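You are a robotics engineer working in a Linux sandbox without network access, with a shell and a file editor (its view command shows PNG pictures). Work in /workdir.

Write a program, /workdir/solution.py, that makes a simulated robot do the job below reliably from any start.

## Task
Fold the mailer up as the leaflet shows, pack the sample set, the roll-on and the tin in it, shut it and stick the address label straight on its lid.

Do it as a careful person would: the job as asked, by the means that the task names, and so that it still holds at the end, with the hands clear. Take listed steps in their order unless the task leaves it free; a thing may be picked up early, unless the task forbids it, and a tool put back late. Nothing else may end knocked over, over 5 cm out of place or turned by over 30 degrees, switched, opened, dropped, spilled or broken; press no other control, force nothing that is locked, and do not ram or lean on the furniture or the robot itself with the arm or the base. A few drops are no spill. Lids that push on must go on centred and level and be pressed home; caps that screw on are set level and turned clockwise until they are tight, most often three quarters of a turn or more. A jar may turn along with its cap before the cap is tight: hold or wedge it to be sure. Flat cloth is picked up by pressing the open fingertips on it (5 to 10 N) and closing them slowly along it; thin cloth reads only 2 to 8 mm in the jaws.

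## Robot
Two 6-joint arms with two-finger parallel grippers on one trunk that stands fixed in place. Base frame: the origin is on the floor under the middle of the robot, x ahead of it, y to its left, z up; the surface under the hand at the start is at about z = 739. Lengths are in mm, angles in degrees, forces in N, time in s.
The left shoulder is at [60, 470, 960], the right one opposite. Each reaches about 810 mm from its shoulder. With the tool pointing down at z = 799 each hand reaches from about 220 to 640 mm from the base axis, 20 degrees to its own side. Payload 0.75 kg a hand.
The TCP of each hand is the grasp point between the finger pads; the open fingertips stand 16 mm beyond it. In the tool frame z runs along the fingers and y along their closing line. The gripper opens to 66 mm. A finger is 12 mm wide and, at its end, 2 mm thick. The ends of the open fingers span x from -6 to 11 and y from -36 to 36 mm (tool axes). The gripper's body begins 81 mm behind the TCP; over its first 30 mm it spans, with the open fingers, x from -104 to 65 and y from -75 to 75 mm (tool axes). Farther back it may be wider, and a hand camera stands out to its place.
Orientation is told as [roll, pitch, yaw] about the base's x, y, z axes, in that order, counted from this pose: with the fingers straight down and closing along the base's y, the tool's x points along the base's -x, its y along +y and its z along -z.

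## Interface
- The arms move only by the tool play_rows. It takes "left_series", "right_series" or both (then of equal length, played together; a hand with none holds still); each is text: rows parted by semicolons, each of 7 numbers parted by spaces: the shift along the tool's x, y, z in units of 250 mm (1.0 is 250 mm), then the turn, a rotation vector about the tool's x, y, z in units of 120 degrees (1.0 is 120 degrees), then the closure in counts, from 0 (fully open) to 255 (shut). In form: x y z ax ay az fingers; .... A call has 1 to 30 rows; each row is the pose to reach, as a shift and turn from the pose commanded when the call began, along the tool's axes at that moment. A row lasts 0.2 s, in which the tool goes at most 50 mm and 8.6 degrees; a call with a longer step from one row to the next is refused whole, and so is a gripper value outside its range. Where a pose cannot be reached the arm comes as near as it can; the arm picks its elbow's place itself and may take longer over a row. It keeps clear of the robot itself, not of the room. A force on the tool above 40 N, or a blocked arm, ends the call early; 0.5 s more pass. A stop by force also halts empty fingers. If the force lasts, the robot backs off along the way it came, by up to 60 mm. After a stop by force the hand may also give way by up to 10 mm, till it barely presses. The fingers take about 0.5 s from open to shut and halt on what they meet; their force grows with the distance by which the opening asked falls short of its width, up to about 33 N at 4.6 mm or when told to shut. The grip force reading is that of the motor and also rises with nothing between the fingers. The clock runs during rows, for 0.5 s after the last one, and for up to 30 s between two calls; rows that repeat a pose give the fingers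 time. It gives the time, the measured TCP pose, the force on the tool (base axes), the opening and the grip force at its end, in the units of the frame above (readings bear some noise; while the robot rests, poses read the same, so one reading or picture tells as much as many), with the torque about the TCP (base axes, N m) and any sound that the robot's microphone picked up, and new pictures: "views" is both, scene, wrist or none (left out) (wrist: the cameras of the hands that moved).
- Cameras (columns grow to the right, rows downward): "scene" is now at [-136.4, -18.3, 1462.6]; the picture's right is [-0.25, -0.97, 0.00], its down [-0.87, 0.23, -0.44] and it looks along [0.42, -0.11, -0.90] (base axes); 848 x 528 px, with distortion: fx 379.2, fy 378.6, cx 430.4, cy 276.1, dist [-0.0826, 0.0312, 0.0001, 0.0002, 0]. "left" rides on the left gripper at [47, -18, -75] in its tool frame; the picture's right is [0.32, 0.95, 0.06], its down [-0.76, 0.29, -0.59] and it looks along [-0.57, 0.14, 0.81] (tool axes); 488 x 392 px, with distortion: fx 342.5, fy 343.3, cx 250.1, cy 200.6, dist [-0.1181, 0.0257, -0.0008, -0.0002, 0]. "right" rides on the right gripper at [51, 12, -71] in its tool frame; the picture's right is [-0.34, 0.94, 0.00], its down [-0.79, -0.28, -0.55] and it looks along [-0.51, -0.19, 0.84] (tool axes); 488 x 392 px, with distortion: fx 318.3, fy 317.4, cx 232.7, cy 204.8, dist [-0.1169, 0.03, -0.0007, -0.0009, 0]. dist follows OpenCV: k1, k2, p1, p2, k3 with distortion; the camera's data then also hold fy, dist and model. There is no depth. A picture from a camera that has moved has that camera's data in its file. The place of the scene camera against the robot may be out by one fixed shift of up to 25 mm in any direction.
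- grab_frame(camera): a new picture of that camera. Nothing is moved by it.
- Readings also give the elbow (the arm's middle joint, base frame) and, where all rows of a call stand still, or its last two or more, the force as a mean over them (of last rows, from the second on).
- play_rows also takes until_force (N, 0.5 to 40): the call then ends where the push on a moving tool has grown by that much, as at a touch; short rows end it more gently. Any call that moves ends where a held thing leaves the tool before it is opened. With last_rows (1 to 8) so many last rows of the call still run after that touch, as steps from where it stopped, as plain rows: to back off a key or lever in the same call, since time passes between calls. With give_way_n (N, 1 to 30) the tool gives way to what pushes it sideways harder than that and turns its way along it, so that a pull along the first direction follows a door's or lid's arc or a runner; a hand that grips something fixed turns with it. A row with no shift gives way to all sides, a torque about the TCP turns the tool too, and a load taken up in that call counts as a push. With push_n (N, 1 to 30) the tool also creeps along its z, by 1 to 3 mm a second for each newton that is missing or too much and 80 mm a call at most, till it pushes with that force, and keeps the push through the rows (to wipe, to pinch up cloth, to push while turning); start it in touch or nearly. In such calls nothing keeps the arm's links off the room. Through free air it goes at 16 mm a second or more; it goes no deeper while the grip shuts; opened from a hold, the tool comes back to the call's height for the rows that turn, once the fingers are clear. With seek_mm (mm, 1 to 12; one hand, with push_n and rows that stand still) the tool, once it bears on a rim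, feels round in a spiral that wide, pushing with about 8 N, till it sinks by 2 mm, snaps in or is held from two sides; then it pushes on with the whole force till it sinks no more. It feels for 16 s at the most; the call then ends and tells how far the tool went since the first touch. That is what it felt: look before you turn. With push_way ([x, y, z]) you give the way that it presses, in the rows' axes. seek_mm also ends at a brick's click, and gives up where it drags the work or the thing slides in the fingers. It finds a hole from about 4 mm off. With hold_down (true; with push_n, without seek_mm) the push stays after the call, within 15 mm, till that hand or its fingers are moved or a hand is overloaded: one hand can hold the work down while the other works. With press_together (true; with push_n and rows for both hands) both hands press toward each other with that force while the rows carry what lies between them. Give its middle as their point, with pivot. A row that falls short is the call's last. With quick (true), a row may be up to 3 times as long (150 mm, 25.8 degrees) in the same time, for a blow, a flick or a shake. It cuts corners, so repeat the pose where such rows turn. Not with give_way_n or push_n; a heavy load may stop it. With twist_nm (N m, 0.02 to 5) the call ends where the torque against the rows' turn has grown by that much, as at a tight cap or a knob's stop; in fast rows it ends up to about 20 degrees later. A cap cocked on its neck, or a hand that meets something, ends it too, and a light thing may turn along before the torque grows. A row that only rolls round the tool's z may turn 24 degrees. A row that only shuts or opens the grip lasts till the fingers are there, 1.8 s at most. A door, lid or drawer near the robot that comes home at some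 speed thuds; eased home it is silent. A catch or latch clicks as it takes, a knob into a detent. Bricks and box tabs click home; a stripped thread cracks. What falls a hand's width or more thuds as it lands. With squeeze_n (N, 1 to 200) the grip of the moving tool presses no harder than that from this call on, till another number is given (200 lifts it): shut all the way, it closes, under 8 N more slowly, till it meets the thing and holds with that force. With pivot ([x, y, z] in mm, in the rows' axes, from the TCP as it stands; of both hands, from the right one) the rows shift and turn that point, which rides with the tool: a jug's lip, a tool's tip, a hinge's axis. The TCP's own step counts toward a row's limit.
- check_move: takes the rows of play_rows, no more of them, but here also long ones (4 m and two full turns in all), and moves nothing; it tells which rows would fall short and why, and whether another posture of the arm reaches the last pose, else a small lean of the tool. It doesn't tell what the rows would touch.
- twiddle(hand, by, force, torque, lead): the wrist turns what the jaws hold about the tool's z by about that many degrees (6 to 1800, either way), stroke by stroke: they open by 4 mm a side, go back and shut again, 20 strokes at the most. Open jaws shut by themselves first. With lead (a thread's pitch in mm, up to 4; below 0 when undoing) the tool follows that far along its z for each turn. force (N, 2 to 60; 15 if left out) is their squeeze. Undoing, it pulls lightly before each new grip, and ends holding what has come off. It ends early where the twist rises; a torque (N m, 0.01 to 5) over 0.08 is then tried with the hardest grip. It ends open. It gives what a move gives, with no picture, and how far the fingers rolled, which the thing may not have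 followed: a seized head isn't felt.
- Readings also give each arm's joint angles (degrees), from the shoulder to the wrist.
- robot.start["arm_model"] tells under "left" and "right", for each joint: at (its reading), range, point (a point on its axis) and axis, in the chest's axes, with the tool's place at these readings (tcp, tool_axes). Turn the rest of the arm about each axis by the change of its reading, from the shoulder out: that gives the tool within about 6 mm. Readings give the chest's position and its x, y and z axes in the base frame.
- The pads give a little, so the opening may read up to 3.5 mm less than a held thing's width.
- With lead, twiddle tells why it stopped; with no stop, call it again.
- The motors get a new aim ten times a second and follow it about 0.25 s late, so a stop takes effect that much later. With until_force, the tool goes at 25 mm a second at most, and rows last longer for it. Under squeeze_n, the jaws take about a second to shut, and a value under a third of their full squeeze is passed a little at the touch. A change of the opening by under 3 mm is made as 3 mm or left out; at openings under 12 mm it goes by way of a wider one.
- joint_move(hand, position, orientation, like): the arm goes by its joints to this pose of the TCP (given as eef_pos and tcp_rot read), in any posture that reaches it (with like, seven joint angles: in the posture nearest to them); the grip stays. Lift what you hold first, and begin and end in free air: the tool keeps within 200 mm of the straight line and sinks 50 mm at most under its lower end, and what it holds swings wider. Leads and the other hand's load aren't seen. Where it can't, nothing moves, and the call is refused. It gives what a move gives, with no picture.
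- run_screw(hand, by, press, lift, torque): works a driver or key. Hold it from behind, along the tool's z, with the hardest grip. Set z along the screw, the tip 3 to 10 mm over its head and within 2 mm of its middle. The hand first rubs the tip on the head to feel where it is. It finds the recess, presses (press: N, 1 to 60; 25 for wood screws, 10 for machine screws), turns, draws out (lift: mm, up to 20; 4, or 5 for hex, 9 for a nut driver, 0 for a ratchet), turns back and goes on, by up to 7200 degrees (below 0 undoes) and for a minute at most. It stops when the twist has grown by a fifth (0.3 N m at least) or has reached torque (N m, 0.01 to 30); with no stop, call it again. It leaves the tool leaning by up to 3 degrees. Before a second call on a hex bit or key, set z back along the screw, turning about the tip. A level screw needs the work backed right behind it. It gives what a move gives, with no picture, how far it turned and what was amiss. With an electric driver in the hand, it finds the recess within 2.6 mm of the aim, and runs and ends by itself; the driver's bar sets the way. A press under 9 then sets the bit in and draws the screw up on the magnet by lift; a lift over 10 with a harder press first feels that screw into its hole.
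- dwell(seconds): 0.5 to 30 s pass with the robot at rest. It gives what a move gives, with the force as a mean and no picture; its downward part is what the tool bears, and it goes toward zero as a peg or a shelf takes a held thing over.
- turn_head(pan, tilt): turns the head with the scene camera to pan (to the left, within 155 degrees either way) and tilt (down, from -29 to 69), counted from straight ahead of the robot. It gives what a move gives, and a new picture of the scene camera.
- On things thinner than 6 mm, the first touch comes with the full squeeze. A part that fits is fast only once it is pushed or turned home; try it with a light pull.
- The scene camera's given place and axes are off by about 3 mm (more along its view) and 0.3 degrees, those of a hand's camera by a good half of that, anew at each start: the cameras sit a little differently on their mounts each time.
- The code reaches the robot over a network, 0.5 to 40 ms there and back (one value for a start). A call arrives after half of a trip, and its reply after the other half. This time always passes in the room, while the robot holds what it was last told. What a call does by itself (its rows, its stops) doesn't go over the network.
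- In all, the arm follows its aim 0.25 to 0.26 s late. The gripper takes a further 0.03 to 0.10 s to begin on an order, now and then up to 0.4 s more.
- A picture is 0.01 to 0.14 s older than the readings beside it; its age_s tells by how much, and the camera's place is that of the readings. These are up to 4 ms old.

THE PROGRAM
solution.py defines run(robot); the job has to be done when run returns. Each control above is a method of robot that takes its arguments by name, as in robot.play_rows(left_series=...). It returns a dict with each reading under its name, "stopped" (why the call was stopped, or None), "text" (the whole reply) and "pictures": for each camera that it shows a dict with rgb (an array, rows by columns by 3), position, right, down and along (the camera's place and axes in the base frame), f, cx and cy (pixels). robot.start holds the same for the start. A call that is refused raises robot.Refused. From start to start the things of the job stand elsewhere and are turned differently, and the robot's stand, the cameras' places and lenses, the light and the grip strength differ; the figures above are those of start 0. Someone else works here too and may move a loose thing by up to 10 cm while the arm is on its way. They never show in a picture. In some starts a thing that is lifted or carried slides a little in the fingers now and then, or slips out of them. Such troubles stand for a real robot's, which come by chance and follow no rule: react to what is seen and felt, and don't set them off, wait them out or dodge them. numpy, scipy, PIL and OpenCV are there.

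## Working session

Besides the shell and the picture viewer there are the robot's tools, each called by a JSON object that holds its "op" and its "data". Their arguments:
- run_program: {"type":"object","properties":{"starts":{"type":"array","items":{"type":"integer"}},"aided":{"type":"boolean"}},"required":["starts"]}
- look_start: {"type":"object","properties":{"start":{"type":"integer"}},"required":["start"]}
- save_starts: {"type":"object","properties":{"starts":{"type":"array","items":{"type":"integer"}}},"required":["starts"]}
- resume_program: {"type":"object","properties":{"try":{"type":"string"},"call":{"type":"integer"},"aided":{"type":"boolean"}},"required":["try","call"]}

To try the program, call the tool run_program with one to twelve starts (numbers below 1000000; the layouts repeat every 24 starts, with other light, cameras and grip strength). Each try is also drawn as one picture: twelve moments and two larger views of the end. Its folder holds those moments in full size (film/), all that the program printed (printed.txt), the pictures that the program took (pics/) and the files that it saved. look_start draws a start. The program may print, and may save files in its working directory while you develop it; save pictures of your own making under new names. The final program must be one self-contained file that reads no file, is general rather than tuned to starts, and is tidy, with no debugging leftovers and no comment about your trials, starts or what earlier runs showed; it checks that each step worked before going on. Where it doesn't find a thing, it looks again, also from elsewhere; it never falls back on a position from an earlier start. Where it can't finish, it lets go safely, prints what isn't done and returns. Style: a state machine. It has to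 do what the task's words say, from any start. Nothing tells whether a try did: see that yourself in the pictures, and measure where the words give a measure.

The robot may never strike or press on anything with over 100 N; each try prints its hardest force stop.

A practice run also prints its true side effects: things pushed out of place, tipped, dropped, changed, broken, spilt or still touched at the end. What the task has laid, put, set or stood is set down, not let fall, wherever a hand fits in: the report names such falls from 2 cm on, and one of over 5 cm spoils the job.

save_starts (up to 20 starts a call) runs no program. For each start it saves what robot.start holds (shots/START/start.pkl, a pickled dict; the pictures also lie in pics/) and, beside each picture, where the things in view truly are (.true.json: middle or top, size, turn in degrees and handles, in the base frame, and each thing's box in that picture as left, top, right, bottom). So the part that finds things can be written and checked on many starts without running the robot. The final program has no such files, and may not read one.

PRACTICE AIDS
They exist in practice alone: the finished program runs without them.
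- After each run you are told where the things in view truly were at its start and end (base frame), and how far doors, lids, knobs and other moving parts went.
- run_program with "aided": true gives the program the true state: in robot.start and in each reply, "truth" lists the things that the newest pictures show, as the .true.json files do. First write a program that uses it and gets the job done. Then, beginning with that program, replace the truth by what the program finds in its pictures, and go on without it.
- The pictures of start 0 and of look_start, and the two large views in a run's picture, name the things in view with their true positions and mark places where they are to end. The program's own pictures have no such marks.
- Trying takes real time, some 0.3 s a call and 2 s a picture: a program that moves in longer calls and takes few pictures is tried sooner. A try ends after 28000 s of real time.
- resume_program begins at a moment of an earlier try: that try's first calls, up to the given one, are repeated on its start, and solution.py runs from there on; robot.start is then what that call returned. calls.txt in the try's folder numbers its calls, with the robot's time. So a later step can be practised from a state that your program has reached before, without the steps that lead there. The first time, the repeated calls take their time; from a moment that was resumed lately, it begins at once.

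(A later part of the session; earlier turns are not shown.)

```bash
cd /workdir/dev; cat src/60_hands.py
```

```text
# ---------------------------------------------------------------- handwork on the mailer

CREASE_STIFFNESS = 0.024
SETTING_TIME = 8
FULL_SQUEEZE = 200
HOLDING_FORCE = {Hold.BACK_WALL: 11, Hold.FRONT_WALL: 18}


def spring_force(name, fold, rest, radius):
    """About how hard a panel pushes back, at this distance from its crease."""
    return CREASE_STIFFNESS * PANELS[name].width * np.clip(fold - rest, 0, 8 + 0.4 * fold) / radius


def set_after(fold):
    """About where a crease comes to rest after it has been held at this fold."""
    return 0.68 * (fold - 19)


def on_face(mailer, name, point, axes, gap=0.0):
    """The shut fingertips against the outer face of a panel, at a point of the blank. The axes are in the mailer's frame."""
    frame, axes = mailer.frame(name), mailer.place[:3, :3] @ axes
    bulge = np.abs(frame[:3, 2] @ axes) @ (6, 2, 0)
    return fingertip_at(apply(frame, (*point, -bulge - gap)), axes)


def astride(way, frame, gap):
    """Keeps the leading fingertip of this way where it is, and opens the jaws till the other is behind a panel."""
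    axes, tip = way.pose[:3, :3], apply(way.pose, (0, 0, FINGERTIP))
    slope = axes[:, 1] @ frame[:3, 2]
    opening = np.clip((apply(inverse(frame), tip)[2] + gap) / abs(slope), 0, FULL_OPENING)
    return fingertip_at(tip, axes, opening, np.sign(slope)).pushing(way.push)


def pinching(mailer, name, point, spin, opening=0.0, skew=0.0):
    """The fingers on both faces of a panel, pointing at its crease, with their ends on a point of the blank."""
    axes = turn("z", skew) @ attitude(spin, 90, heading(PANELS[name].outward))
    return fingertip_at((*point, CARD / 2), axes, opening).carried(mailer.frame(name))


class Hands:
    """Comings, goings and holds of the hands. Ways are drawn up in the mailer's frame."""

    def __init__(self, rig, eyes):
        self.rig = rig
        self.arms = rig.arms
        self.eyes = eyes

    @property
    def mailer(self):
        return self.eyes.mailer

    def tip(self, point, axes, opening=0.0, finger=0):
        return fingertip_at(point, axes, opening, finger).carried(self.mailer.place)

    def reaching(self, side, point, spin):
        """Tool axes for a fingertip at this point of the table: leant toward the shoulder as far as the reach asks."""
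        back = self.arms[side].shoulder - point[:2]
        return attitude(spin, np.interp(np.linalg.norm(back), (540, 690), (0, 50)), heading(back))

    def station(self, side, way):
        """The same attitude at the hand's waiting place, where it has room to turn."""
        return Way(pose((350, np.clip(self.mailer.place[1, 3], -60, 60) + SIDES[side] * 280, 230), way.pose[:3, :3]), way.opening)

    def round_lid(self, side, way):
        """Out to the side from a way, from where the station can be reached without meeting the upright lid."""
        s, (_, y, z) = SIDES[side], way.pose[:3, 3]
        return way.shifted((0, s * max(0, 270 - s * (y - np.clip(self.mailer.place[1, 3], -60, 60))), max(0, 130 - z)))

    def prepare(self, side, *ways):
        if self.arms[side].hold:
            self.release(side)
        self.rig.swing(side, [self.station(side, ways[0]), *ways])

    def approach(self, side, plan, *loose):
        """Takes the hand to the first way of a plan (lists of ways), looks from there and draws the plan up afresh."""
        ways = sum(plan(), [])
        self.prepare(side, *ways)
        self.rig.move(side, ways[0])
        self.eyes.observe(side, *loose)
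        check(gap(plan()[0][0].pose, ways[0].pose)[0] < 50, "the mailer is no longer as it was")
        return plan()

    def leave(self, side, *ways, looking_at=None):
        """Follows these ways, looks how the folds that are named (with the angles hoped for) stand, and goes to the station."""
        arm, station = self.arms[side], self.station(side, ways[-1])
        self.rig.move(side, *ways)
        if looking_at:
            self.eyes.expect(looking_at)
            self.eyes.observe(side, *looking_at)
        if arm.room(arm.q, [arm.aim, station]) > 0:
            self.rig.move(side, station)
        else:
            self.rig.swing(side, [station])

    def release(self, side):
        """Unloads a hand, opens it unless it only presses, and takes it away."""
        arm = self.arms[side]
        hold, arm.hold = arm.hold, None
        way = Way(arm.pose, arm.aim.opening)
        if gap(way.pose, self.station(side, way).pose)[0] < 30:
            return
        free = way if hold == Hold.PRESS else way.opened(max(way.opening, arm.opening + 16))
        self.rig.move(side, way, free, squeeze_n=FULL_SQUEEZE)
        clear = np.clip(200 - way.pose[2, 3], 0, 110)
        away = free.raised(clear) if way.pose[2, 2] < -0.85 else free.withdrawn(0.8 * clear)
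        self.leave(side, away, self.round_lid(side, away))

    def hold_down(self, side, point, axes, force, opening=0.0):
        def plan():
            return [[self.tip(point, axes, opening).raised(height) for height in (110, 0)]]

        self.touch_down({side: self.approach(side, plan)[0][-1]}, force)
        self.arms[side].hold = Hold.PRESS

    def touch_down(self, ways, force, height=110):
        """Sets the fingertips down and presses from where they have come to rest."""
        self.rig.move_both({side: [*map(way.raised, (height, 12, 4, 1.5)), way.raised(1.5).pushing((0, 0, -5))] for side, way in ways.items()})
        self.rig.move_both({side: [Way(self.arms[side].pose, way.opening).pushing((0, 0, -force))] for side, way in ways.items()})

    def drag(self, sides, start, goal):
        """Slides what these hands press on or grip from one place on the table to another."""
        paths = {}
        for side in sides:
            ways = [self.arms[side].aim.carried(blend(start, goal, t) @ inverse(start)) for t in np.linspace(0, 1, 7)]
            paths[side] = [b.pushing((0, 0, -6) + 2.5 * unit(b.pose[:3, 3] - a.pose[:3, 3])) for a, b in zip(ways, ways[1:])]
        self.rig.move_both(paths, speed=50)


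class Folding(Hands):
    """The motions that fold the mailer."""

    def slide_blank(self, goal):
        """Slides the blank over the table with a fingertip of each hand."""
        holds = {}
        for side, s in SIDES.items():
            on_wall, on_ear = apply(self.mailer.place, [(30, s * 150, CARD), (100, s * 125, CARD)])
            point = on_wall if on_wall[0] > 290 else on_ear
            holds[side] = fingertip_at(point, self.reaching(side, point, heading(self.mailer.place[:3, 0])))
            self.prepare(side, holds[side], holds[side].carried(goal @ inverse(self.mailer.place)))
        self.touch_down(holds, 6)
        self.drag(SIDES, self.mailer.place, goal)
        self.eyes.mailer = self.mailer.moved(goal)
        self.rig.move_both({side: [arm.aim.raised(5), arm.aim.raised(100), self.station(side, arm.aim)] for side, arm in self.arms.items()})
        self.eyes.observe()

    def slide_held(self, side, goal):
        """Slides the mailer with the hand that holds it."""
        self.drag([side], self.mailer.place, goal)
        self.bear_down(side)
        self.eyes.mailer = self.mailer.moved(goal)
        self.eyes.observe()

    def flap_finger(self, name, along, spin, rake=0.0):
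        """Gives the ways of the outer open finger at a flap's free edge: by fold, distance beyond the edge and lean."""
        panel = PANELS[name]
        finger = int(np.sign(attitude(spin)[:, 1] @ panel.outward))

        def way(fold, beyond, lean=12, opening=FULL_OPENING):
            point = apply(panel.swing(fold), (*panel.point(along, panel.length + beyond), 0))
            return self.tip(point, attitude(spin, lean, heading(panel.outward)) @ turn("y", -rake), opening, finger)

        return way

    def crank_back_ear(self, far=50):
        """Lifts the flat left back ear off the table by friction on its free edge, so that it keeps a slight fold."""
        name = "left back ear"
        finger, arm = self.flap_finger(name, 76, 0), self.arms["left"]

        def inward(fold):
            return unit(finger(fold, 0).pose[:3, 3] - finger(fold, 1).pose[:3, 3])

        self.approach("left", lambda: [[finger(0, 8).raised(110), finger(0, 8)]])
        self.rig.move("left", *map(finger(0, 8).raised, (60, 10, 3)), finger(0, 8).raised(1).pushing((0, 0, -4)))
        table = 1 + arm.lag[2]
        against = finger(0, -4).raised(table)
        self.rig.move("left", finger(0, 8).raised(table), against, against, against.pushing(3 * inward(0)), speed=15)
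        shift = arm.pose[:3, 3] - finger(0, 0).pose[:3, 3]
        self.rig.move("left", *(finger(fold, 0).shifted(shift).pushing(10 * inward(fold)) for fold in (0, 0, *steps(0, far, 9))), speed=100)
        self.rig.move("left", finger(far, 12), finger(25, 14), speed=100)
        self.leave("left", arm.aim.raised(80), looking_at={name: 18})

    def lift_back_wall(self, far=80):
        """Slips a finger under the cranked left back ear, pinches the ear and lifts the back wall by it."""
        wall, ear = "back wall", "left back ear"
        finger = self.flap_finger(ear, 102, 0, 8)

        def grip(fold, bend, lifting):
            mailer = self.mailer.folded({wall: fold, ear: bend})
            force = lifting * spring_force(wall, fold, 0, 90) * mailer.frame(wall)[:3, 2]
            return pinching(mailer, ear, (106, 122), 0, 0, -22).pushing(force)

        def plan():
            rest = self.mailer.folds[wall] * (self.mailer.folds[wall] > 4)
            swing = self.mailer.place @ PANELS[wall].swing(rest) @ inverse(self.mailer.place)
            under = [finger(fold, beyond, 40).carried(swing) for fold, beyond in ((8, 14), (5, 6), (5, -7), (17, -14), (32, -22), (48, -28))]
            return ([under[0].raised(90), *under], [grip(fold, 51 - (fold - rest) / 3, True) for fold in steps(rest, far, 6)],
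                    [grip(fold, 28, False) for fold in steps(far - 6, far - 38, 10)])

        under, lift, lower = self.approach("left", plan)
        self.rig.move("left", *under[:2])
        self.rig.move("left", *under[1:], lift[0].opened(8), lift[0], speed=50)
        self.rig.move("left", *lift, speed=80)
        self.rig.wait(SETTING_TIME)
        self.rig.move("left", *lower, lower[-1].opened(20), speed=80)
        self.leave("left", lower[-1].opened(20).withdrawn(70), looking_at={wall: set_after(far), ear: 27})

    def lift_front_wall(self, far=58):
        """Rocks the blank by its back wall, so that a finger gets under the front wall, and bends that wall up."""
        name, axes = "front wall", attitude(90, 18, 90)
        finger = self.flap_finger(name, 25, 90, 20)

        def rocking(degrees):
            point = apply(PANELS["back wall"].swing(self.mailer.folds["back wall"] - degrees), (118, 50, CARD + 2))
            return self.tip(point, axes, FULL_OPENING, -1)

        def under(fold, force):
            return finger(fold, -11, 18).pushing(force * self.mailer.place[:3, :3] @ (cos(fold / 2), 0, sin(fold / 2)))

        self.approach("right", lambda: [[finger(11, 9, 18).raised(110), finger(11, 9, 18)]])
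        self.approach("left", lambda: [[rocking(0).shifted((-40, 60, 70)), rocking(0)]], "back wall")
        self.rig.move("right", finger(11, 9, 18))
        self.rig.move("left", rocking(-20), rocking(0), rocking(13), speed=60)
        self.rig.move("right", under(11, 0), speed=40)
        self.rig.move("left", rocking(0), rocking(-10), speed=25)
        floor = self.tip((28, 50, CARD + 2), axes)
        self.rig.move_both({"left": [floor.raised(40), floor.raised(12), floor, floor.pushing((0, 0, -10)), floor.pushing((0, 0, -20))],
                            "right": [*(under(11, force) for force in (0, 0, 1.5, 3)), *(under(fold, 3.5) for fold in steps(11, far, 6))]}, 80)
        self.arms["left"].hold = Hold.PRESS
        self.rig.wait(SETTING_TIME / 2)
        self.leave("right", under(30, 0), finger(15, 9, 18), finger(15, 9, 18).raised(90), looking_at={name: set_after(far)})

    def fold_front_wall(self, far):
        name = "front wall"
        finger = self.flap_finger(name, 25, 90, 20)

        def over(fold, rest):
            beyond, lean = (np.interp(fold, (rest - 6, rest + 25, rest + 60, 160), values) for values in ((-1, -6, -12, -12), (13, 15, 20, 35)))
            force = spring_force(name, fold, 0, 71 + beyond) * self.mailer.folded({name: max(fold, 60)}).frame(name)[:3, 2]
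            return finger(fold, beyond, lean, np.interp(fold, (60, 110), (66, 30))).pushing(force)

        def plan():
            rest = self.mailer.folds[name]
            start = finger(rest - 8, 8, 13)
            return [start.raised(110), start], [over(fold, rest) for fold in steps(rest - 8, far, 6)]

        down, ways = self.approach("right", plan)
        self.rig.move("right", *down)
        self.rig.move("right", *ways, speed=80)
        self.rig.wait(SETTING_TIME)
        back = [finger(fold, -12, 25, 30) for fold in steps(far, 75, 10)]
        self.leave("right", *back, back[-1].raised(70), looking_at={name: set_after(far - 5), "right front ear": -11, "left front ear": -11})

    def behind_back_wall(self, fold, gap=0.0):
        """The left hand's jaws round the back wall's edge, with the rear finger on the wall."""
        axes = turn("x", np.interp(fold, (28, 70), (25, 0))) @ turn("z", np.interp(fold, (28, 90), (-11, -15))) @ attitude(0, 90, 90)
        along, depth, opening = (np.interp(fold, (45, 85), values) for values in ((116, 121), (12, 25), (50, 14)))
        return fingertip_at((along, 95 - depth, -gap), axes, opening, 1).carried(self.mailer.folded({"back wall": fold}).frame("back wall"))

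    def hold_back_wall(self, upright=92):
        """Raises the back wall with a finger of the left hand behind it, and shuts the jaws on it."""
        def plan():
            rest = self.mailer.folds["back wall"]
            start, folds = self.behind_back_wall(rest, 6), steps(rest, upright, 6)
            return [start.withdrawn(90), start], [way.pushing(-spring_force("back wall", fold, rest, 57) * way.pose[:3, 1])
                                                  for fold, way in zip(folds, map(self.behind_back_wall, folds))]

        near, lift = self.approach("left", plan, "back wall")
        shut = Way(lift[-1].pose @ pose((0, (lift[-1].opening - CARD) / 2, 0)), 0, lift[-1].push)
        self.rig.move("left", *near)
        self.rig.move("left", *lift, shut, shut, speed=80)
        self.arms["left"].hold = Hold.BACK_WALL
        self.bear_down("left")
        self.eyes.expect({"back wall": 90, "left back ear": 4})

    def release(self, side):
        """A back wall that no side wall holds up yet is lowered till it rests."""
        if self.arms[side].hold != Hold.BACK_WALL or self.mailer.folds["right outer wall"] > 80:
            super().release(side)
            return
        rest = self.behind_back_wall(set_after(90), 8)
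        self.arms[side].hold = None
        self.rig.move(side, *map(self.behind_back_wall, steps(90, set_after(90), 6)), rest, speed=80)
        self.leave(side, rest.withdrawn(90), looking_at={"back wall": set_after(90)})

    def hold_front_wall(self):
        def grip(fold, opening):
            return pinching(self.mailer.folded({"front wall": fold}), "front wall", (-104, -50), -90, opening, 22)

        def plan():
            near = grip(self.mailer.folds["front wall"], 26)
            return [near.withdrawn(90), near], [grip(89, 12), grip(89, 0), grip(89, 0)]

        near, shut = self.approach("right", plan)
        self.rig.move("right", *near, *shut)
        self.arms["right"].hold = Hold.FRONT_WALL
        self.bear_down("right")

    def bear_down(self, side):
        """Presses the mailer on the table by the wall that this hand grips."""
        arm = self.arms[side]
        if arm.opening < CARD / 4:
            arm.hold = None
            raise Trouble(f"the {side} hand has no hold of the wall")
        self.rig.move(side, Way(arm.pose).pushing((0, 0, -HOLDING_FORCE[arm.hold])))

    def roll_in(self, side, name, along, far):
        """One finger folds a back ear or a wing in while the other comes to back the upright panel that it hangs on."""
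        s = SIDES[side]

        def way(fold, gap=0.0):
            mailer, radius = self.mailer.folded({name: fold}), np.interp(fold, (20, 60, 120), (44, 40, 32))
            spin, lean, toward = (np.interp(fold, (0, 90), values) for values in ((-66, -84), (54, 63), (62, 84)))
            force = spring_force(name, fold, self.mailer.folds[name], radius) * mailer.frame(name)[:3, 2] * (gap == 0)
            wall = mailer.frame(PANELS[name].parent)
            force -= min(0, force @ wall[:3, 2]) * wall[:3, 2]
            leading = on_face(mailer, name, PANELS[name].point(along, radius), attitude(s * spin, lean, s * toward), gap)
            return astride(leading.pushing(force), wall, np.interp(fold, (30, 80, 110, 135), (0, 9, 9, 0)) + gap)

        def plan():
            rest = self.mailer.folds[name]
            return [way(rest, 10).withdrawn(60), way(rest, 10)], [way(fold) for fold in steps(rest, far, 7)]

        near, over = self.approach(side, plan, name)
        self.rig.move(side, *near)
        self.rig.move(side, *over, speed=80)
        self.rig.wait(SETTING_TIME)
        self.leave(side, way(120, 4), way(100, 4), way(90, 10), way(90, 10).withdrawn(80), looking_at={name: set_after(far - 4)})

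    def roll_back_ear(self, side, far):
        self.roll_in(side, side + " back ear", 104, far)

    def roll_wing(self, side, far):
        self.roll_in(side, side + " lid wing", 198, far)

    def twist(self, side, name, point, spin, skew, far):
        """Takes a flap by its faces, turns it well over, and lets go where it will come to rest."""
        def grip(fold, opening=0.0):
            rest, wall = self.mailer.folds[name], self.mailer.folds["front wall"]
            mailer = self.mailer.folded({name: fold, "front wall": np.interp(fold, (rest, rest + 30), (wall, min(wall, 88)))})
            return pinching(mailer, name, point, spin, opening, skew)

        def plan():
            rest = self.mailer.folds[name]
            return [grip(rest, 32).withdrawn(75), grip(rest, 32)], [grip(fold) for fold in steps(rest, far, 6.5)]

        near, over = self.approach(side, plan, name)
        self.rig.move(side, *near, over[0], *over)
        self.rig.wait(SETTING_TIME)
        back = min(far - 35, 90)
        free = grip(back - 6, 28)
        self.leave(side, *map(grip, steps(far, back, 6.5)), free, free.withdrawn(80), looking_at={name: set_after(far - 4)})

    def twist_front_ear(self, side, far):
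        self.twist(side, side + " front ear", (-107, SIDES[side] * 133), 0, SIDES[side] * 104, far)

    def twist_wing(self, side, far):
        self.twist(side, side + " lid wing", (203, SIDES[side] * 131), 0, SIDES[side] * -60, far)

    def twist_tuck(self, far):
        self.twist("right", "tuck flap", (284, -66), 90, -70, far)

    def side_finger(self, side, finger, v, z, lean, opening):
        """A fingertip (the inner one +1, the outer one -1) at a side wall, the jaws closing across the wall.

        The tool is never quite upright, which would take the forearm's roll to its limit."""
        s, short = SIDES[side], max(0, self.arms[side].offsets[3] + 0.5)
        rake = np.interp(v, (100, 200), (0, 6)) + np.interp(lean, (0, 25), (-11 - 0.8 * short, 0))
        return self.tip((-35, s * v, z), attitude(180, max(lean, short / 2), s * 90) @ turn("y", rake), opening, s * finger)

    def raise_side(self, side, tilt=5):
        """The other hand tilts the mailer, so that a finger gets under this side wall and bends it up and over."""
        holder, outer, top = self.arms[OTHER[side]], side + " outer wall", side + " wall top"

        def finger(v, z, lean=35):
            return self.side_finger(side, -1, v, z, lean, FULL_OPENING)

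        def under(fold, gap=0.0):
            """From 90 degrees on, the outer wall stands and the rest bends over its top."""
            v, z = 71 * vec(cos(min(fold, 90)), sin(min(fold, 90))) + 58 * vec(cos(fold), sin(fold)) + (98.3, 1.5)
            return finger(v + (1.5 + gap) * sin(fold), z - (1.5 + gap) * cos(fold))

        self.approach(side, lambda: [[finger(260, 120, 25), finger(260, 8, 25), under(90), under(185)]])
        level, edge = holder.aim, self.mailer.place @ spot(0, -SIDES[side] * 99)
        self.rig.move(side, finger(260, 8, 25))
        self.rig.move(holder.side, level.carried(edge @ pose(axes=turn("x", SIDES[side] * tilt)) @ inverse(edge)).pushing((0, 0, -2)), speed=10)
        self.rig.move(side, finger(241, 5, 27), finger(234, 12, 28), finger(228, 28, 30), speed=50)
        self.rig.move(holder.side, level, speed=10)
        self.rig.move(side, *map(under, steps(22, 185, 12)), speed=90)
        self.rig.wait(SETTING_TIME)
        self.rig.move(side, *map(under, steps(175, 130, 15)), finger(125, 122), finger(170, 105), finger(215, 125))
        self.eyes.expect({outer: set_after(90), top: 35, side + " inner wall": 15})
        self.eyes.observe(side, outer, top, outer)

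    def roll_side(self, side, goal, steep=69):
        """Rolls a raised side wall up over the ears, creases its top and rolls on; half way, the mailer is slid to the goal."""
        def riding(lean, share=1.0):
            depth, slack, inward = (np.interp(lean, (0, steep), values) for values in ((20, 7), (0, 3.5), (0, 9)))
            way = self.side_finger(side, 1, 90.5 - depth * sin(lean), 74 - depth * cos(lean), lean, (9.3 + slack + depth * sin(lean)) / cos(lean))
            return way.pushing(share * self.mailer.place[:3, :3] @ (0, -SIDES[side] * inward, -np.interp(lean, (0, 50), (8, 21))))

        up = [self.side_finger(side, 1, *key) for key in
              ((225, 140, 42, 0), (225, 36, 42, 0), (180, 40, 42, 0), (163, 62, 50, 15), (135, 83, 60, 35), (100, 92, 68, 55), (86, 86, steep, 58))]
        if self.arms[side].room(self.arms[side].q, [self.arms[side].aim, *up, riding(0)]) < 1:
            self.prepare(side, *up, riding(0))
        self.rig.move(side, *up[:2])
        self.rig.move(side, *up[1:], *(riding(steep, share) for share in steps(0, 1, 0.125)), speed=70)
        self.rig.wait(SETTING_TIME)
        self.rig.move(side, *map(riding, steps(steep, 35, 9)), riding(35, 0.4), speed=70)
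        if gap(self.mailer.place, goal)[0] > 20:
            self.drag(SIDES, self.mailer.place, goal)
            self.bear_down(OTHER[side])
            self.eyes.mailer = self.mailer.moved(goal)
        self.rig.move(side, *map(riding, steps(35, 0, 9)), speed=70)
        self.eyes.expect({f"{side} {name}": 90 for name in ("outer wall", "wall top", "front ear", "back ear")} | {side + " inner wall": 65})
        self.eyes.observe()

    def latch_side(self, side):
        """Squeezes the inner wall's foot out to its slots and presses the wall down till the tabs click in."""
        arm, clicks = self.arms[side], self.rig.clicks

        def clamp(z, opening):
            return self.side_finger(side, -1, 99.8, z, 0, opening)

        self.rig.move(side, clamp(60, 22), clamp(40, 30), clamp(12, 38), speed=50)
        self.rig.move(side, clamp(13, 20), clamp(15, 9), clamp(16, 9).opened(0), speed=15)
        self.rig.wait(SETTING_TIME / 2)
        self.rig.move(side, clamp(15, 11).opened(16), clamp(35, 11).opened(16), speed=40)
        for squeeze in (15, 10, 7):
            self.rig.move(side, clamp(35, 11).opened(16), clamp(35, 9).opened(0), squeeze_n=squeeze)
            for force in (20, 28):
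                self.rig.move(side, Way(arm.pose).pushing((0, 0, -force)), speed=40)
            if self.rig.clicks > clicks:
                self.rig.wait(SETTING_TIME)
                break
            self.rig.move(side, Way(arm.pose), Way(arm.pose, 16), squeeze_n=FULL_SQUEEZE)
        self.rig.move(side, Way(arm.pose), Way(arm.pose, 26), squeeze_n=FULL_SQUEEZE)
        self.eyes.expect({side + " wall top": 81, side + " inner wall": 99})
        above = arm.aim.raised(60)
        self.leave(side, above, above.shifted((-35, 0, 50)), looking_at={side + " outer wall": 90})

    def hold_wall_top(self, side):
        s = SIDES[side]
        if not self.arms[side].hold:
            self.hold_down(side, (-30, s * 89.5, 78), attitude(-s * 90, 35, s * 90), 16, 30)

    def lid_axes(self, fold):
        return turn("y", np.interp(fold, (0, 55), (0, -20))) @ attitude(90, 40, -90)

    def on_lid(self, fold):
        way = on_face(self.mailer.folded({"lid": fold}), "lid", (208, -35), self.lid_axes(fold))
        return Way(way.pose @ pose((0, FULL_OPENING / 2, 0)), FULL_OPENING)

    def tuck_in(self):
        """With one finger on the tuck flap and one behind the lid, leads the flap in behind the front wall."""
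        def fork(lid, tuck, gap=0.0):
            mailer = self.mailer.folded({"lid": lid, "tuck flap": tuck})
            leading = on_face(mailer, "tuck flap", (284, -35), self.lid_axes(lid), gap)
            return astride(leading, mailer.frame("lid"), np.interp(tuck, (70, 100), (8, 1)) + gap)

        def plan():
            lid, tuck = self.mailer.folds["lid"], self.mailer.folds["tuck flap"]
            keys = np.array([(lid, tuck), (np.clip(lid, 25, 46), max(tuck, 80)), (45, 104), (51, 121), (61, 121), (67, 108)])
            above = fork(lid, tuck, 10)
            return ([above.withdrawn(60).shifted((0, -80, 0)), above.withdrawn(50), above],
                    [fork(*(a + (b - a) * t)) for a, b in zip(keys, keys[1:]) for t in (1 / 3, 2 / 3, 1)], [self.on_lid(92)])

        near, lead, _ = self.approach("right", plan, "tuck flap")
        self.rig.move("right", *near)
        self.rig.move("right", *lead, self.on_lid(69), self.on_lid(72), speed=60)

    def press_lid(self):
        if gap(self.arms["right"].pose, self.on_lid(72).pose)[0] > 30:
            self.approach("right", lambda: [[self.on_lid(72).raised(60), self.on_lid(92)]])
        level = 181 - self.mailer.folds["back wall"]
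        self.rig.move("right", *map(self.on_lid, steps(72, level, 5)), self.on_lid(level).pushing((0, 0, -6)), speed=60)
        self.rig.wait(SETTING_TIME)
        self.eyes.expect({"left lid wing": 90, "right lid wing": 90})
        self.leave("right", self.on_lid(level).raised(80), looking_at={"lid": 91, "tuck flap": 89})
```

```bash
cd /workdir/dev; cat src/70_carrying.py src/80_job.py
```

```text
# ---------------------------------------------------------------- the goods and the label

TABLE = Grid((190, -200), (700, 460), 4)
GOODS_SQUEEZE = 12
PACKING_RAKES = (15, 21, 9)
PARKING_RAKES = (20, 10, 30, 0, -15)
PACKING_WIDTH = 150
LABEL_SPOT = (2, -17)
LID_HEIGHT = 72


def room_around(polygons):
    """How far (mm) each cell of the table is from the nearest of these outlines."""
    return np.minimum(cv2.distanceTransform(1 - TABLE.cover(polygons), cv2.DIST_L2, 5) * TABLE.step, 99)


def room_for(solid, yaw, room):
    """The least room under the solid, for each cell of the table on which it might be set."""
    footprint = Grid((-64, -64), (65, 65), TABLE.step).cover([replace(solid, place=spot(0, 0, yaw)).corners()])
    return cv2.erode(np.float32(room), footprint)


def swept(outlines, *places):
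    """The outlines at many stages of a slide through these places."""
    return [apply(blend(a, b, t), np.insert(outline, 2, 0, 1))
            for a, b in zip(places, places[1:]) for t in np.linspace(0, 1, 12) for outline in outlines]


class Carrying(Hands):
    """The left hand's work with the goods."""

    def plan_parking(self, needed, wanted):
        """The moves that get all goods out of the room that is needed now and, if they can, out of that wanted later."""
        points, needed, wanted = TABLE.points(), room_around(needed), room_around(wanted)
        awkward = (np.interp(points[..., 0], (266, 274, 500, 540), (9000, 70, 20, 0))
                   + np.interp(apply(inverse(self.eyes.table_edge), points)[..., 1], (-50, -33, -29), (0, 30, 9000)))
        to_leaflet = -15 - apply(inverse(self.eyes.leaflet), points)[..., 1]

        def in_the_way(solid):
            under = TABLE.cover([solid.corners()]) > 0
            return 9000 * (needed[under].min(initial=99) < 7) + 1500 * (wanted[under].min(initial=99) < 7)

        def spots(solid, others):
            room = np.minimum.reduce([needed, room_around(other.corners() for other in others) - 4, to_leaflet])
            for yaw, least_x in ((90, 0), (125, 0), (130, 592)):
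                reach = np.linalg.norm(TABLE.xy + 60 * vec(cos(yaw), sin(yaw)) - self.arms["left"].shoulder, axis=-1)
                cost = (100 + awkward + 9000 * (points[..., 0] < least_x) + np.interp(reach, (450, 560, 572, 580), (0, 80, 300, 9000))
                        + np.interp(room_for(solid, yaw, room), (0, 7, 14, 30), (9000, 900, 30, 0))
                        + np.interp(room_for(solid, yaw, wanted), (8, 14), (1500, 0)))
                if cost.min() < 9000:
                    yield cost.min(), spot(*TABLE.xy.reshape(-1, 2)[cost.argmin()], yaw)

        def plans(waiting, parked):
            yield sum(map(in_the_way, waiting.values())), []
            for name, solid in waiting.items():
                rest = {key: other for key, other in waiting.items() if key != name}
                for cost, place in spots(solid, [*rest.values(), *parked]):
                    more, moves = cheapest(plans(rest, [*parked, replace(solid, place=place)]))
                    yield cost + more, [(name, place), *moves]

        return cheapest(plans(self.eyes.goods, []))[1]

    def clearance(self, way, *but):
        """How far (mm) the hand stays from the things round it."""
        gaps = []
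        for name, (frame, low, high) in self.eyes.obstacles().items():
            points = apply(inverse(frame) @ way.pose, hand_points(way.opening))
            gaps.append(99 if name in but else np.linalg.norm(points - np.clip(points, low, high), axis=1).min())
        return min(gaps)

    def grasp(self, solid, rake):
        axes = attitude() @ turn("y", rake)
        return fingertip_at((0, 0, 3 + 6 * abs(sin(rake))), axes, min(solid.size[1] + 16, FULL_OPENING)).carried(solid.place)

    def viewpoint(self, way):
        """Back from a way and tipped, so that the hand's camera sees all that will lie between the fingers."""
        return Way(way.pose @ pose((0, 0, -160), turn("y", 12)) @ pose((0, 0, 75)), FULL_OPENING)

    def choose_grasp(self, name, solid, rakes, onward):
        """The solid turned the way round, and the rake, with which it can be taken and carried along the onward ways."""
        options = []
        for yaw, (rank, rake) in itertools.product(range(0, 360, 20 if solid.round else 180), enumerate(rakes)):
            turned = replace(solid, place=solid.place @ spot(0, 0, yaw))
            way = self.grasp(turned, rake)
            clearance = min(self.clearance(way, name), self.clearance(self.viewpoint(way), name))
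            if clearance > 2:
                options.append((rank + abs(wrap(heading(turned.place[:3, 0]) - 110)) / 30 - min(clearance, 12), turned, rake))
        for _, turned, rake in sorted(options, key=lambda option: option[0])[:12]:
            way = self.grasp(turned, rake)
            if self.arms["left"].can_follow([self.station("left", way), self.viewpoint(way), way, *onward(turned, rake)]):
                return turned, rake
        return None, None

    def come_over(self, way, *then):
        """Takes the hand from its station to a way, round the mailer's upright lid."""
        self.prepare("left", self.round_lid("left", way), way, *then)
        self.rig.move("left", self.round_lid("left", way), way)

    def look_closely(self, name):
        """Finds one of the goods with the left hand's camera, or else with the scene camera. Tells if it lay as expected."""
        expected = self.eyes.goods[name]
        found = self.eyes.search_near(expected, self.eyes.picture("left"), 40)
        if not found:
            self.leave("left", self.round_lid("left", self.arms["left"].aim))
        self.eyes.goods[name] = found or self.eyes.seek(name, expected, GOODS_AREA, "left")
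        return found

    def draw_nearer(self, name, rakes, onward):
        """Slides one of the goods with the fingertips to where it can be grasped."""
        solid, arm = self.eyes.goods[name], self.arms["left"]
        start = solid.place[:3, 3]
        low = [corners for corners in self.mailer.corners() if corners[:, 2].min() < 20]
        room = room_around(low + [other.corners() for key, other in self.eyes.goods.items() if key != name])
        toward = heading(arm.shoulder - start[:2])
        for distance, swerve in itertools.product(range(30, 181, 25), (0, -25, 25, -50, 50, -90, 90, -135, 135, 180)):
            goal = spot(distance * cos(toward + swerve), distance * sin(toward + swerve)) @ solid.place
            short = replace(solid, place=blend(solid.place, goal, 1 - 12 / distance))
            if (room[TABLE.cover(swept([solid.outline], solid.place, goal)[4:]) > 0].min(initial=99) > 2
                    and apply(inverse(self.eyes.table_edge), goal[:3, 3])[1] < -35 and self.choose_grasp(name, short, rakes, onward)[0]):
                behind = start - 9 * unit(goal[:3, 3] - start)
                way = fingertip_at(behind + (0, 0, solid.height + 2), self.reaching("left", behind, toward + 180))
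                self.come_over(way.raised(110), way, way.carried(goal @ inverse(solid.place)))
                self.touch_down({"left": way}, 6)
                self.drag(["left"], solid.place, goal)
                self.leave("left", arm.aim.raised(5), arm.aim.raised(60), self.round_lid("left", arm.aim.raised(60)))
                self.eyes.goods[name] = self.eyes.seek(name, solid, GOODS_AREA, "left")
                return
        raise Trouble(f"the {name} lies where it cannot be grasped")

    def pick_up(self, name, rakes, onward):
        """Shuts the fingers on one of the goods. Gives the ways from there on."""
        arm = self.arms["left"]
        if not self.choose_grasp(name, self.eyes.goods[name], rakes, onward)[0]:
            self.draw_nearer(name, rakes, onward)
        solid, rake = self.choose_grasp(name, self.eyes.goods[name], rakes, onward)
        check(solid, f"the {name} is still out of grasp")
        self.come_over(self.viewpoint(self.grasp(solid, rake)), self.grasp(solid, rake), *onward(solid, rake))
        self.eyes.goods[name] = solid
        seen = self.look_closely(name)
        check(seen and gap(seen.place, solid.place)[0] < 25, f"the {name} has been moved")
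        way = self.grasp(seen, rake)
        self.rig.move("left", way.raised(30))
        self.rig.move("left", way.raised(8), way, speed=60)
        check(arm.lag[2] < 6, f"the fingers do not pass the {name}")
        self.rig.move("left", way.opened(0), squeeze_n=GOODS_SQUEEZE)
        self.rig.wait(1)
        check(abs(arm.opening - seen.size[1]) < 7, f"the {name} is not between the fingers")
        return [way.opened(0) for way in (way, *onward(seen, rake))]

    def carry(self, name, path):
        """Carries what the fingers hold to the end of a path and lets go. If the hand is stopped, it sets it back."""
        arm, solid = self.arms["left"], self.eyes.goods[name]
        width, arm.hold = arm.opening, Hold.GOODS
        for reached, way in enumerate(path[1:]):
            try:
                self.rig.move("left", way, speed=120 if reached < len(path) - 3 else 50)
                check(arm.opening > width / 2, f"the {name} has slipped out of the fingers")
            except Trouble:
                arm.hold = None
                self.rig.move("left", *[Way(arm.pose)] * 5)
                if arm.opening > width / 2:
                    self.rig.move("left", *path[reached::-1], speed=60)
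                self.eyes.goods[name] = replace(solid, place=pose((*arm.pose[:2, 3], 0), solid.place[:3, :3]))
                raise
        arm.hold = None
        self.rig.move("left", path[-1].opened(width + 8), squeeze_n=FULL_SQUEEZE)

    def park(self, name, place):
        def onward(solid, rake):
            there = self.grasp(replace(solid, place=place), rake)
            return [self.grasp(solid, rake).raised(30), there.raised(30), there.raised(8), there.raised(-1)]

        self.carry(name, self.pick_up(name, PARKING_RAKES, onward))
        self.eyes.goods[name] = replace(self.eyes.goods[name], place=place)
        way = self.arms["left"].aim
        self.rig.move("left", way.raised(30), self.viewpoint(way))
        if self.look_closely(name):
            self.leave("left", self.round_lid("left", self.viewpoint(way)))

    def next_lane(self, width):
        """Where across the mailer and how high the next of the goods is set, and to which side (if any) it is then pushed."""
        spans = sorted((solid.corners()[:, 1].min(), solid.corners()[:, 1].max()) for solid in self.eyes.packed.values())
        bounds = [-PACKING_WIDTH / 2, *itertools.chain(*spans), PACKING_WIDTH / 2]
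        low, high = max(zip(bounds[::2], bounds[1::2]), key=lambda free: free[1] - free[0])
        side = 0 if len(self.eyes.goods) == 1 else 1 if high == bounds[-1] else -1 if low == bounds[0] else 0
        lane = 24 * side if side else np.clip((low + high) / 2, -28, 28)
        if min(lane - low, high - lane) < width / 2 + 2:
            return 0, CARD + max(solid.height for solid in self.eyes.packed.values()), 0
        return lane, CARD, side

    def pack(self, name):
        """Lays one of the goods in the mailer and pushes it aside to make room for the next."""
        width = self.eyes.goods[name].size[1]
        lane, level, side = self.next_lane(width)

        def inside(way, u, v, z):
            return way.shifted(self.mailer.place[:3, :3] @ (u, v - lane, z))

        def onward(solid, rake):
            lifted = self.grasp(solid, rake).raised(30)
            there = self.grasp(replace(solid, place=self.mailer.place @ spot(0, lane, 180)), rake).raised(level)
            return [lifted, self.round_lid("left", lifted), inside(there, -15, 260, 100), inside(there, -8, lane, 100),
                    *map(there.raised, (85, 8, -1))]

        self.carry(name, self.pick_up(name, PACKING_RAKES, onward))
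        way = self.arms["left"].aim
        self.eyes.packed[name] = replace(self.eyes.goods.pop(name), place=spot(0, side * (PACKING_WIDTH - width) / 2 if side else lane))
        if side:
            shut, behind, pushed = way.opened(0), lane - side * (width / 2 + 10), side * (PACKING_WIDTH / 2 - width)
            self.rig.move("left", way.raised(25), *(inside(shut, 0, behind, z) for z in (25, 25, 5)), speed=80)
            self.rig.move("left", inside(shut, 0, pushed, 5), inside(shut, 0, pushed - 11 * side, 7), speed=40)
        up, over = self.arms["left"].aim.raised(25), inside(way.opened(FULL_OPENING), -25, 0, 130)
        self.rig.move("left", up, inside(way.opened(up.opening), -5, 0, 100), over)
        self.eyes.look_inside()
        self.leave("left", over.shifted((0, 150, 20)))


class Labelling(Hands):
    """Takes the label off its feeder and sticks it on the lid."""

    laid = False

    def laying(self, u, z, opening=0.0):
        return self.tip((LABEL_SPOT[0] + u, LABEL_SPOT[1], z), attitude(-90, 62, 180), opening)

    def dabbing(self, u):
        return self.tip((LABEL_SPOT[0] + u, LABEL_SPOT[1], LID_HEIGHT + 1), attitude(-90, 30, 90))

    def peel(self):
        def at_label(x, z, opening=0.0):
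            return fingertip_at((x, 0, self.eyes.label.height + z), attitude(-90, 65, 180), opening).carried(self.eyes.label.place)

        self.prepare("right", at_label(-65, 50, FULL_OPENING), at_label(-55, 3), at_label(-LABEL_GRIP, 0))
        self.rig.move("right", at_label(-65, 50, FULL_OPENING))
        seen = self.eyes.search_near(self.eyes.label, self.eyes.picture("right"), 30)
        check(seen, "the label is no longer where it was")
        self.eyes.label = replace(self.eyes.label, place=blend(self.eyes.label.place, seen.place, 0.5))
        self.rig.move("right", at_label(-55, 30, 24), at_label(-55, 4, 24), at_label(-LABEL_GRIP, 3, 24), speed=80)
        self.rig.move("right", *(at_label(-LABEL_GRIP, 4, opening) for opening in (12, 6, 0, 0)))
        self.arms["right"].hold = Hold.LABEL
        self.rig.move("right", at_label(-39, 6), at_label(-49, 20), speed=30)
        self.rig.move("right", at_label(-55, 70), speed=50)

    def inspect_label(self):
        """Looks at the label in the right hand with the left hand's camera. Gives how it is shifted and turned in the fingers."""
        arm = self.arms["right"]
        pinch = arm.pose @ pose((0, 0, FINGERTIP), attitude(-90, 90, 180).T)
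        fit = fit_held_label(self.eyes.label, pinch, self.eyes.picture("left"))
        if fit.support < 0.5:
            arm.hold = None
            raise Trouble("the label is not in the fingers")
        return spot(*fit.values[:3])

    def stick(self):
        """The right hand lays the label on the lid, and lets go once the left hand has pressed the far end on."""
        arm, keys = self.arms["right"], ((-20, 150), (-20, 128), (-20, 115), (-23, 98), (-26, 88), (-28, 79))
        down = [self.laying(*key) for key in keys]
        self.prepare("left", self.dabbing(25).withdrawn(105), self.dabbing(25))
        self.rig.move("left", self.dabbing(25).withdrawn(105))
        self.eyes.observe("left")
        if arm.room(arm.q, [arm.aim, *down]) < 2:
            self.rig.swing("right", [self.station("right", down[0]), *down])
        self.rig.move("right", *(self.laying(*key) for key in keys[:2]))
        pinch = self.mailer.place @ spot(LABEL_SPOT[0] - LABEL_GRIP, LABEL_SPOT[1])
        correction = pinch @ inverse(self.inspect_label()) @ inverse(pinch)

        def laying(*key):
            return self.laying(*key).carried(correction)

        self.rig.move("right", *(laying(*key) for key in keys[1:]), speed=30)
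        self.dab(25)
        self.rig.move("right", laying(-28, 80, 6), laying(-28, 82, 14), laying(-28, 82, 14))
        arm.hold, self.laid = None, True
        self.rig.move("right", laying(-45, 82, 14), speed=20)
        self.leave("right", laying(-45, 150, 14))
        self.rig.move("left", self.arms["left"].aim.raised(12))

    def smooth(self):
        """Presses the laid label on along its length. Gives where it lies on the mailer."""
        above = self.dabbing(0).withdrawn(110)
        if gap(self.arms["left"].pose, above.pose)[0] > 150:
            self.prepare("left", above, self.dabbing(0))
            self.rig.move("left", above)
        for u in (0, -27):
            self.dab(u)
            self.rig.move("left", self.dabbing(u).raised(12))
        self.rig.move("left", above)
        self.eyes.observe("left", "lid")
        expected = replace(self.eyes.label, place=self.mailer.place @ spot(*LABEL_SPOT), height=LID_HEIGHT)
        seen = self.eyes.search_near(expected, self.eyes.picture("left"), 40)
        self.leave("left", above)
        seen = seen or self.eyes.search_near(expected, self.eyes.picture("scene"), 40)
        check(seen, "the label is not seen on the lid")
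        return inverse(self.mailer.place) @ seen.place

    def dab(self, u):
        way = self.dabbing(u)
        self.rig.move("left", way.raised(11), way.raised(3), way, way.pushing((0, 0, -5)), speed=80)
# ---------------------------------------------------------------- the job

State = Enum("State", "MEASURE SURVEY LAY_OUT START_BACK_WALL MOVE_UP START_FRONT_WALL FOLD_FRONT_WALL "
                      "FOLD_RIGHT_EARS ROLL_RIGHT_SIDE FOLD_LEFT_EARS ROLL_LEFT_SIDE PACK FOLD_LID_FLAPS SHUT "
                      "PEEL_LABEL STICK_LABEL SMOOTH_LABEL DONE GIVE_UP")
PARTS = {"folding the mailer": State.ROLL_LEFT_SIDE, "packing the goods": State.PACK, "shutting the lid": State.SHUT,
         "sticking the label on": State.SMOOTH_LABEL}
TRIES = 5
MOST_VISITS = 16
LEFT_SIDE_PLACE = spot(385, -10)
PACKING_PLACE = spot(372, -6)


class Job:
    """The state machine. Each state's method does what is still missing of its step, checks it and names the next state."""

    def __init__(self, rig, eyes):
        self.rig, self.eyes = rig, eyes
        self.folding, self.carrying, self.labelling = (work(rig, eyes) for work in (Folding, Carrying, Labelling))
        self.state = State.MEASURE
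        self.visits, self.failures, self.tab_clicks = Counter(), Counter(), Counter()

    def run(self):
        while self.state not in (State.DONE, State.GIVE_UP):
            reached = self.state
            self.step()
        if self.state == State.GIVE_UP:
            self.let_go(SIDES)
            print("Not done:", ", ".join(part for part, last in PARTS.items() if reached.value <= last.value))

    def step(self):
        state = self.state
        self.visits[state] += 1
        try:
            self.state = getattr(self, state.name.lower())()
        except Trouble as trouble:
            print(f"{state.name}: {trouble}")
            self.failures[state] += 1
            self.let_go(side for side, arm in self.rig.arms.items() if not arm.hold)
        if self.failures[state] >= TRIES or self.visits[self.state] >= MOST_VISITS:
            self.state = State.GIVE_UP

    def let_go(self, sides):
        for side in sides:
            try:
                self.folding.release(side)
            except Trouble as trouble:
                print(f"letting go: {trouble}")

    def fold(self, name):
        return self.eyes.mailer.folds[name]

    def check_fold(self, name, least, most=180):
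        check(least <= self.fold(name) <= most, f"the {name} stands at {self.fold(name):.0f} degrees")

    def check_shut(self):
        self.check_fold("lid", 87)
        check(self.eyes.mailer.tucked_in(), "the tuck flap is outside the front wall")

    def lies_at(self, place, distance=14, angle=5):
        return np.all(np.less(gap(self.eyes.mailer.place, place), (distance, angle)))

    def places(self):
        """Where the mailer is to lie while it is flat, while its walls are raised, and while its right side is rolled."""
        feeder = replace(LABEL, size=vec(142, 120), place=self.eyes.label.place @ spot(31, 0)).edges()[0]
        edge = self.eyes.table_edge[1, 3]
        flat = spot(min(305, -apply(inverse(self.eyes.leaflet), (322, -65, 0))[1]), min(-65, max(edge - 340, feeder[:, 1].max() + 160)))
        beside_feeder = (feeder[:, 1] + np.interp(feeder[:, 0], (385, 420), (375, 295))).max()
        return flat, spot(395, min(40, edge - 175)), spot(398, max(40, beside_feeder))

    def slide(self, place):
        for _ in range(3):
            if not self.lies_at(place):
                self.folding.slide_blank(place)
        check(self.lies_at(place), "the blank has not followed the fingers")

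    def measure(self):
        for side in SIDES:
            self.eyes.clear_view(side)
        self.eyes.find_blank()
        self.eyes.calibrate_arms()
        return State.SURVEY

    def survey(self):
        self.eyes.survey_table()
        return State.LAY_OUT

    def lay_out(self):
        """Parks the goods, one at a time, and slides the blank square in front of the robot."""
        self.eyes.observe()
        self.eyes.review_goods()
        flat, *later = self.places()
        blank = [panel.outline for panel in PANELS.values()]
        low_parts = [rectangle(225, 330) - (17, 0), rectangle(120, 500)]
        wanted = swept(blank + [rectangle(70, 400) + (95, 0)], flat, flat) + swept(low_parts, flat, *later, LEFT_SIDE_PLACE)
        square = self.lies_at(flat)
        moves = self.carrying.plan_parking(wanted if square else swept(blank, self.eyes.mailer.place, flat), wanted)
        if moves:
            self.carrying.park(*moves[0])
        elif square:
            return State.START_BACK_WALL
        else:
            self.slide(flat)
        return State.LAY_OUT

    def start_back_wall(self):
        if self.fold("left back ear") < 9:
            self.folding.hold_down("right", (48, -20, CARD), attitude(-90), 26)
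            self.folding.crank_back_ear()
            self.check_fold("left back ear", 9)
        self.folding.hold_down("right", (-10, -20, CARD), attitude(-90), 20)
        self.folding.lift_back_wall()
        self.check_fold("back wall", 30)
        return State.MOVE_UP

    def move_up(self):
        self.slide(self.places()[1])
        return State.START_FRONT_WALL

    def start_front_wall(self):
        self.folding.lift_front_wall()
        self.check_fold("front wall", 14)
        return State.FOLD_FRONT_WALL

    def fold_front_wall(self):
        self.folding.hold_down("left", (-5, 162, CARD), attitude(90, 18, 90), 20, FULL_OPENING)
        self.folding.fold_front_wall(152)
        self.check_fold("front wall", 78, 102)
        return State.FOLD_RIGHT_EARS

    def hold_back_wall(self):
        """Sees to it that the left hand holds the back wall upright, with room for the right hand beside the mailer."""
        if self.rig.arms["left"].hold == Hold.BACK_WALL and self.fold("back wall") < 80:
            self.folding.release("left")
        if self.rig.arms["left"].hold != Hold.BACK_WALL:
            self.folding.hold_down("right", (-22, -55, CARD), attitude(-90), 20)
            self.folding.hold_back_wall()
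            self.folding.release("right")
            self.folding.slide_held("left", self.places()[2])
            self.check_fold("back wall", 80)

    def hold_front_wall(self):
        if self.rig.arms["right"].hold != Hold.FRONT_WALL:
            self.folding.hold_front_wall()

    def fold_ears(self, side):
        for end, motion in (("back", self.folding.roll_back_ear), ("front", self.folding.twist_front_ear)):
            if self.fold(f"{side} {end} ear") < 68:
                motion(side, 155)
                self.check_fold(f"{side} {end} ear", 68)

    def roll_side(self, side):
        outer = side + " outer wall"
        if self.failures[self.state]:
            self.eyes.observe(None, outer, side + " wall top", outer)
        if self.fold(outer) < 25:
            self.folding.raise_side(side)
            self.check_fold(outer, 25)
        if self.fold(outer) < 82 or not self.tab_clicks[side]:
            clicks = self.rig.clicks
            try:
                self.folding.roll_side(side, LEFT_SIDE_PLACE)
                self.folding.latch_side(side)
            finally:
                self.tab_clicks[side] += self.rig.clicks - clicks
        check(self.tab_clicks[side], f"the {side} tabs have not clicked in")
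        self.check_fold(outer, 82)

    def fold_right_ears(self):
        self.hold_back_wall()
        self.fold_ears("right")
        return State.ROLL_RIGHT_SIDE

    def roll_right_side(self):
        self.hold_back_wall()
        self.roll_side("right")
        return State.FOLD_LEFT_EARS

    def fold_left_ears(self):
        self.hold_front_wall()
        self.fold_ears("left")
        return State.ROLL_LEFT_SIDE

    def roll_left_side(self):
        self.hold_front_wall()
        self.roll_side("left")
        if not self.lies_at(PACKING_PLACE, 20):
            self.folding.slide_held("right", PACKING_PLACE)
        return State.PACK

    def pack(self):
        def effort(name):
            solid = self.eyes.goods[name]
            graspable = self.carrying.choose_grasp(name, solid, PACKING_RAKES, lambda *_: [])[0]
            return not graspable, np.linalg.norm(solid.place[:2, 3] - self.rig.arms["left"].shoulder)

        self.folding.release("right")
        self.eyes.observe()
        if not self.lies_at(PACKING_PLACE, 35, 12):
            self.hold_front_wall()
            self.folding.slide_held("right", PACKING_PLACE)
            return State.PACK
        self.eyes.review_goods()
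        self.eyes.note_packed()
        if self.eyes.goods:
            self.carrying.pack(min(self.eyes.goods, key=effort))
        return State.PACK if self.eyes.goods else State.FOLD_LID_FLAPS

    def fold_lid_flaps(self):
        for side in SIDES:
            wing = side + " lid wing"
            if self.fold(wing) < 86:
                self.folding.hold_wall_top(OTHER[side])
                if self.fold(wing) < 55:
                    self.folding.twist_wing(side, 134)
                    self.check_fold(wing, 55)
                self.folding.roll_wing(side, 157 + 3 * min(2, self.failures[self.state]))
                self.check_fold(wing, 86)
        self.folding.hold_wall_top("left")
        self.folding.twist_tuck(100)
        self.check_fold("tuck flap", 40)
        return State.SHUT

    def shut(self):
        self.eyes.observe(None, "lid", "tuck flap", "lid")
        if self.fold("lid") < 66 or not self.eyes.mailer.tucked_in():
            self.folding.hold_wall_top("left")
            self.folding.tuck_in()
            self.folding.release("left")
        self.folding.press_lid()
        self.check_shut()
        return State.PEEL_LABEL

    def peel_label(self):
        self.eyes.clear_view("right")
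        self.eyes.label = self.eyes.seek("label", LABEL, LABEL_AREA, "right")
        self.labelling.peel()
        return State.STICK_LABEL

    def stick_label(self):
        if self.rig.arms["right"].hold != Hold.LABEL:
            return State.SMOOTH_LABEL if self.labelling.laid else State.PEEL_LABEL
        self.labelling.stick()
        return State.SMOOTH_LABEL

    def smooth_label(self):
        place = self.labelling.smooth()
        self.check_shut()
        check(abs(heading(place[:3, 0])) < 6, "the label is not straight")
        return State.DONE


def run(robot):
    rig = Rig(robot)
    Job(rig, Eyes(rig)).run()
```

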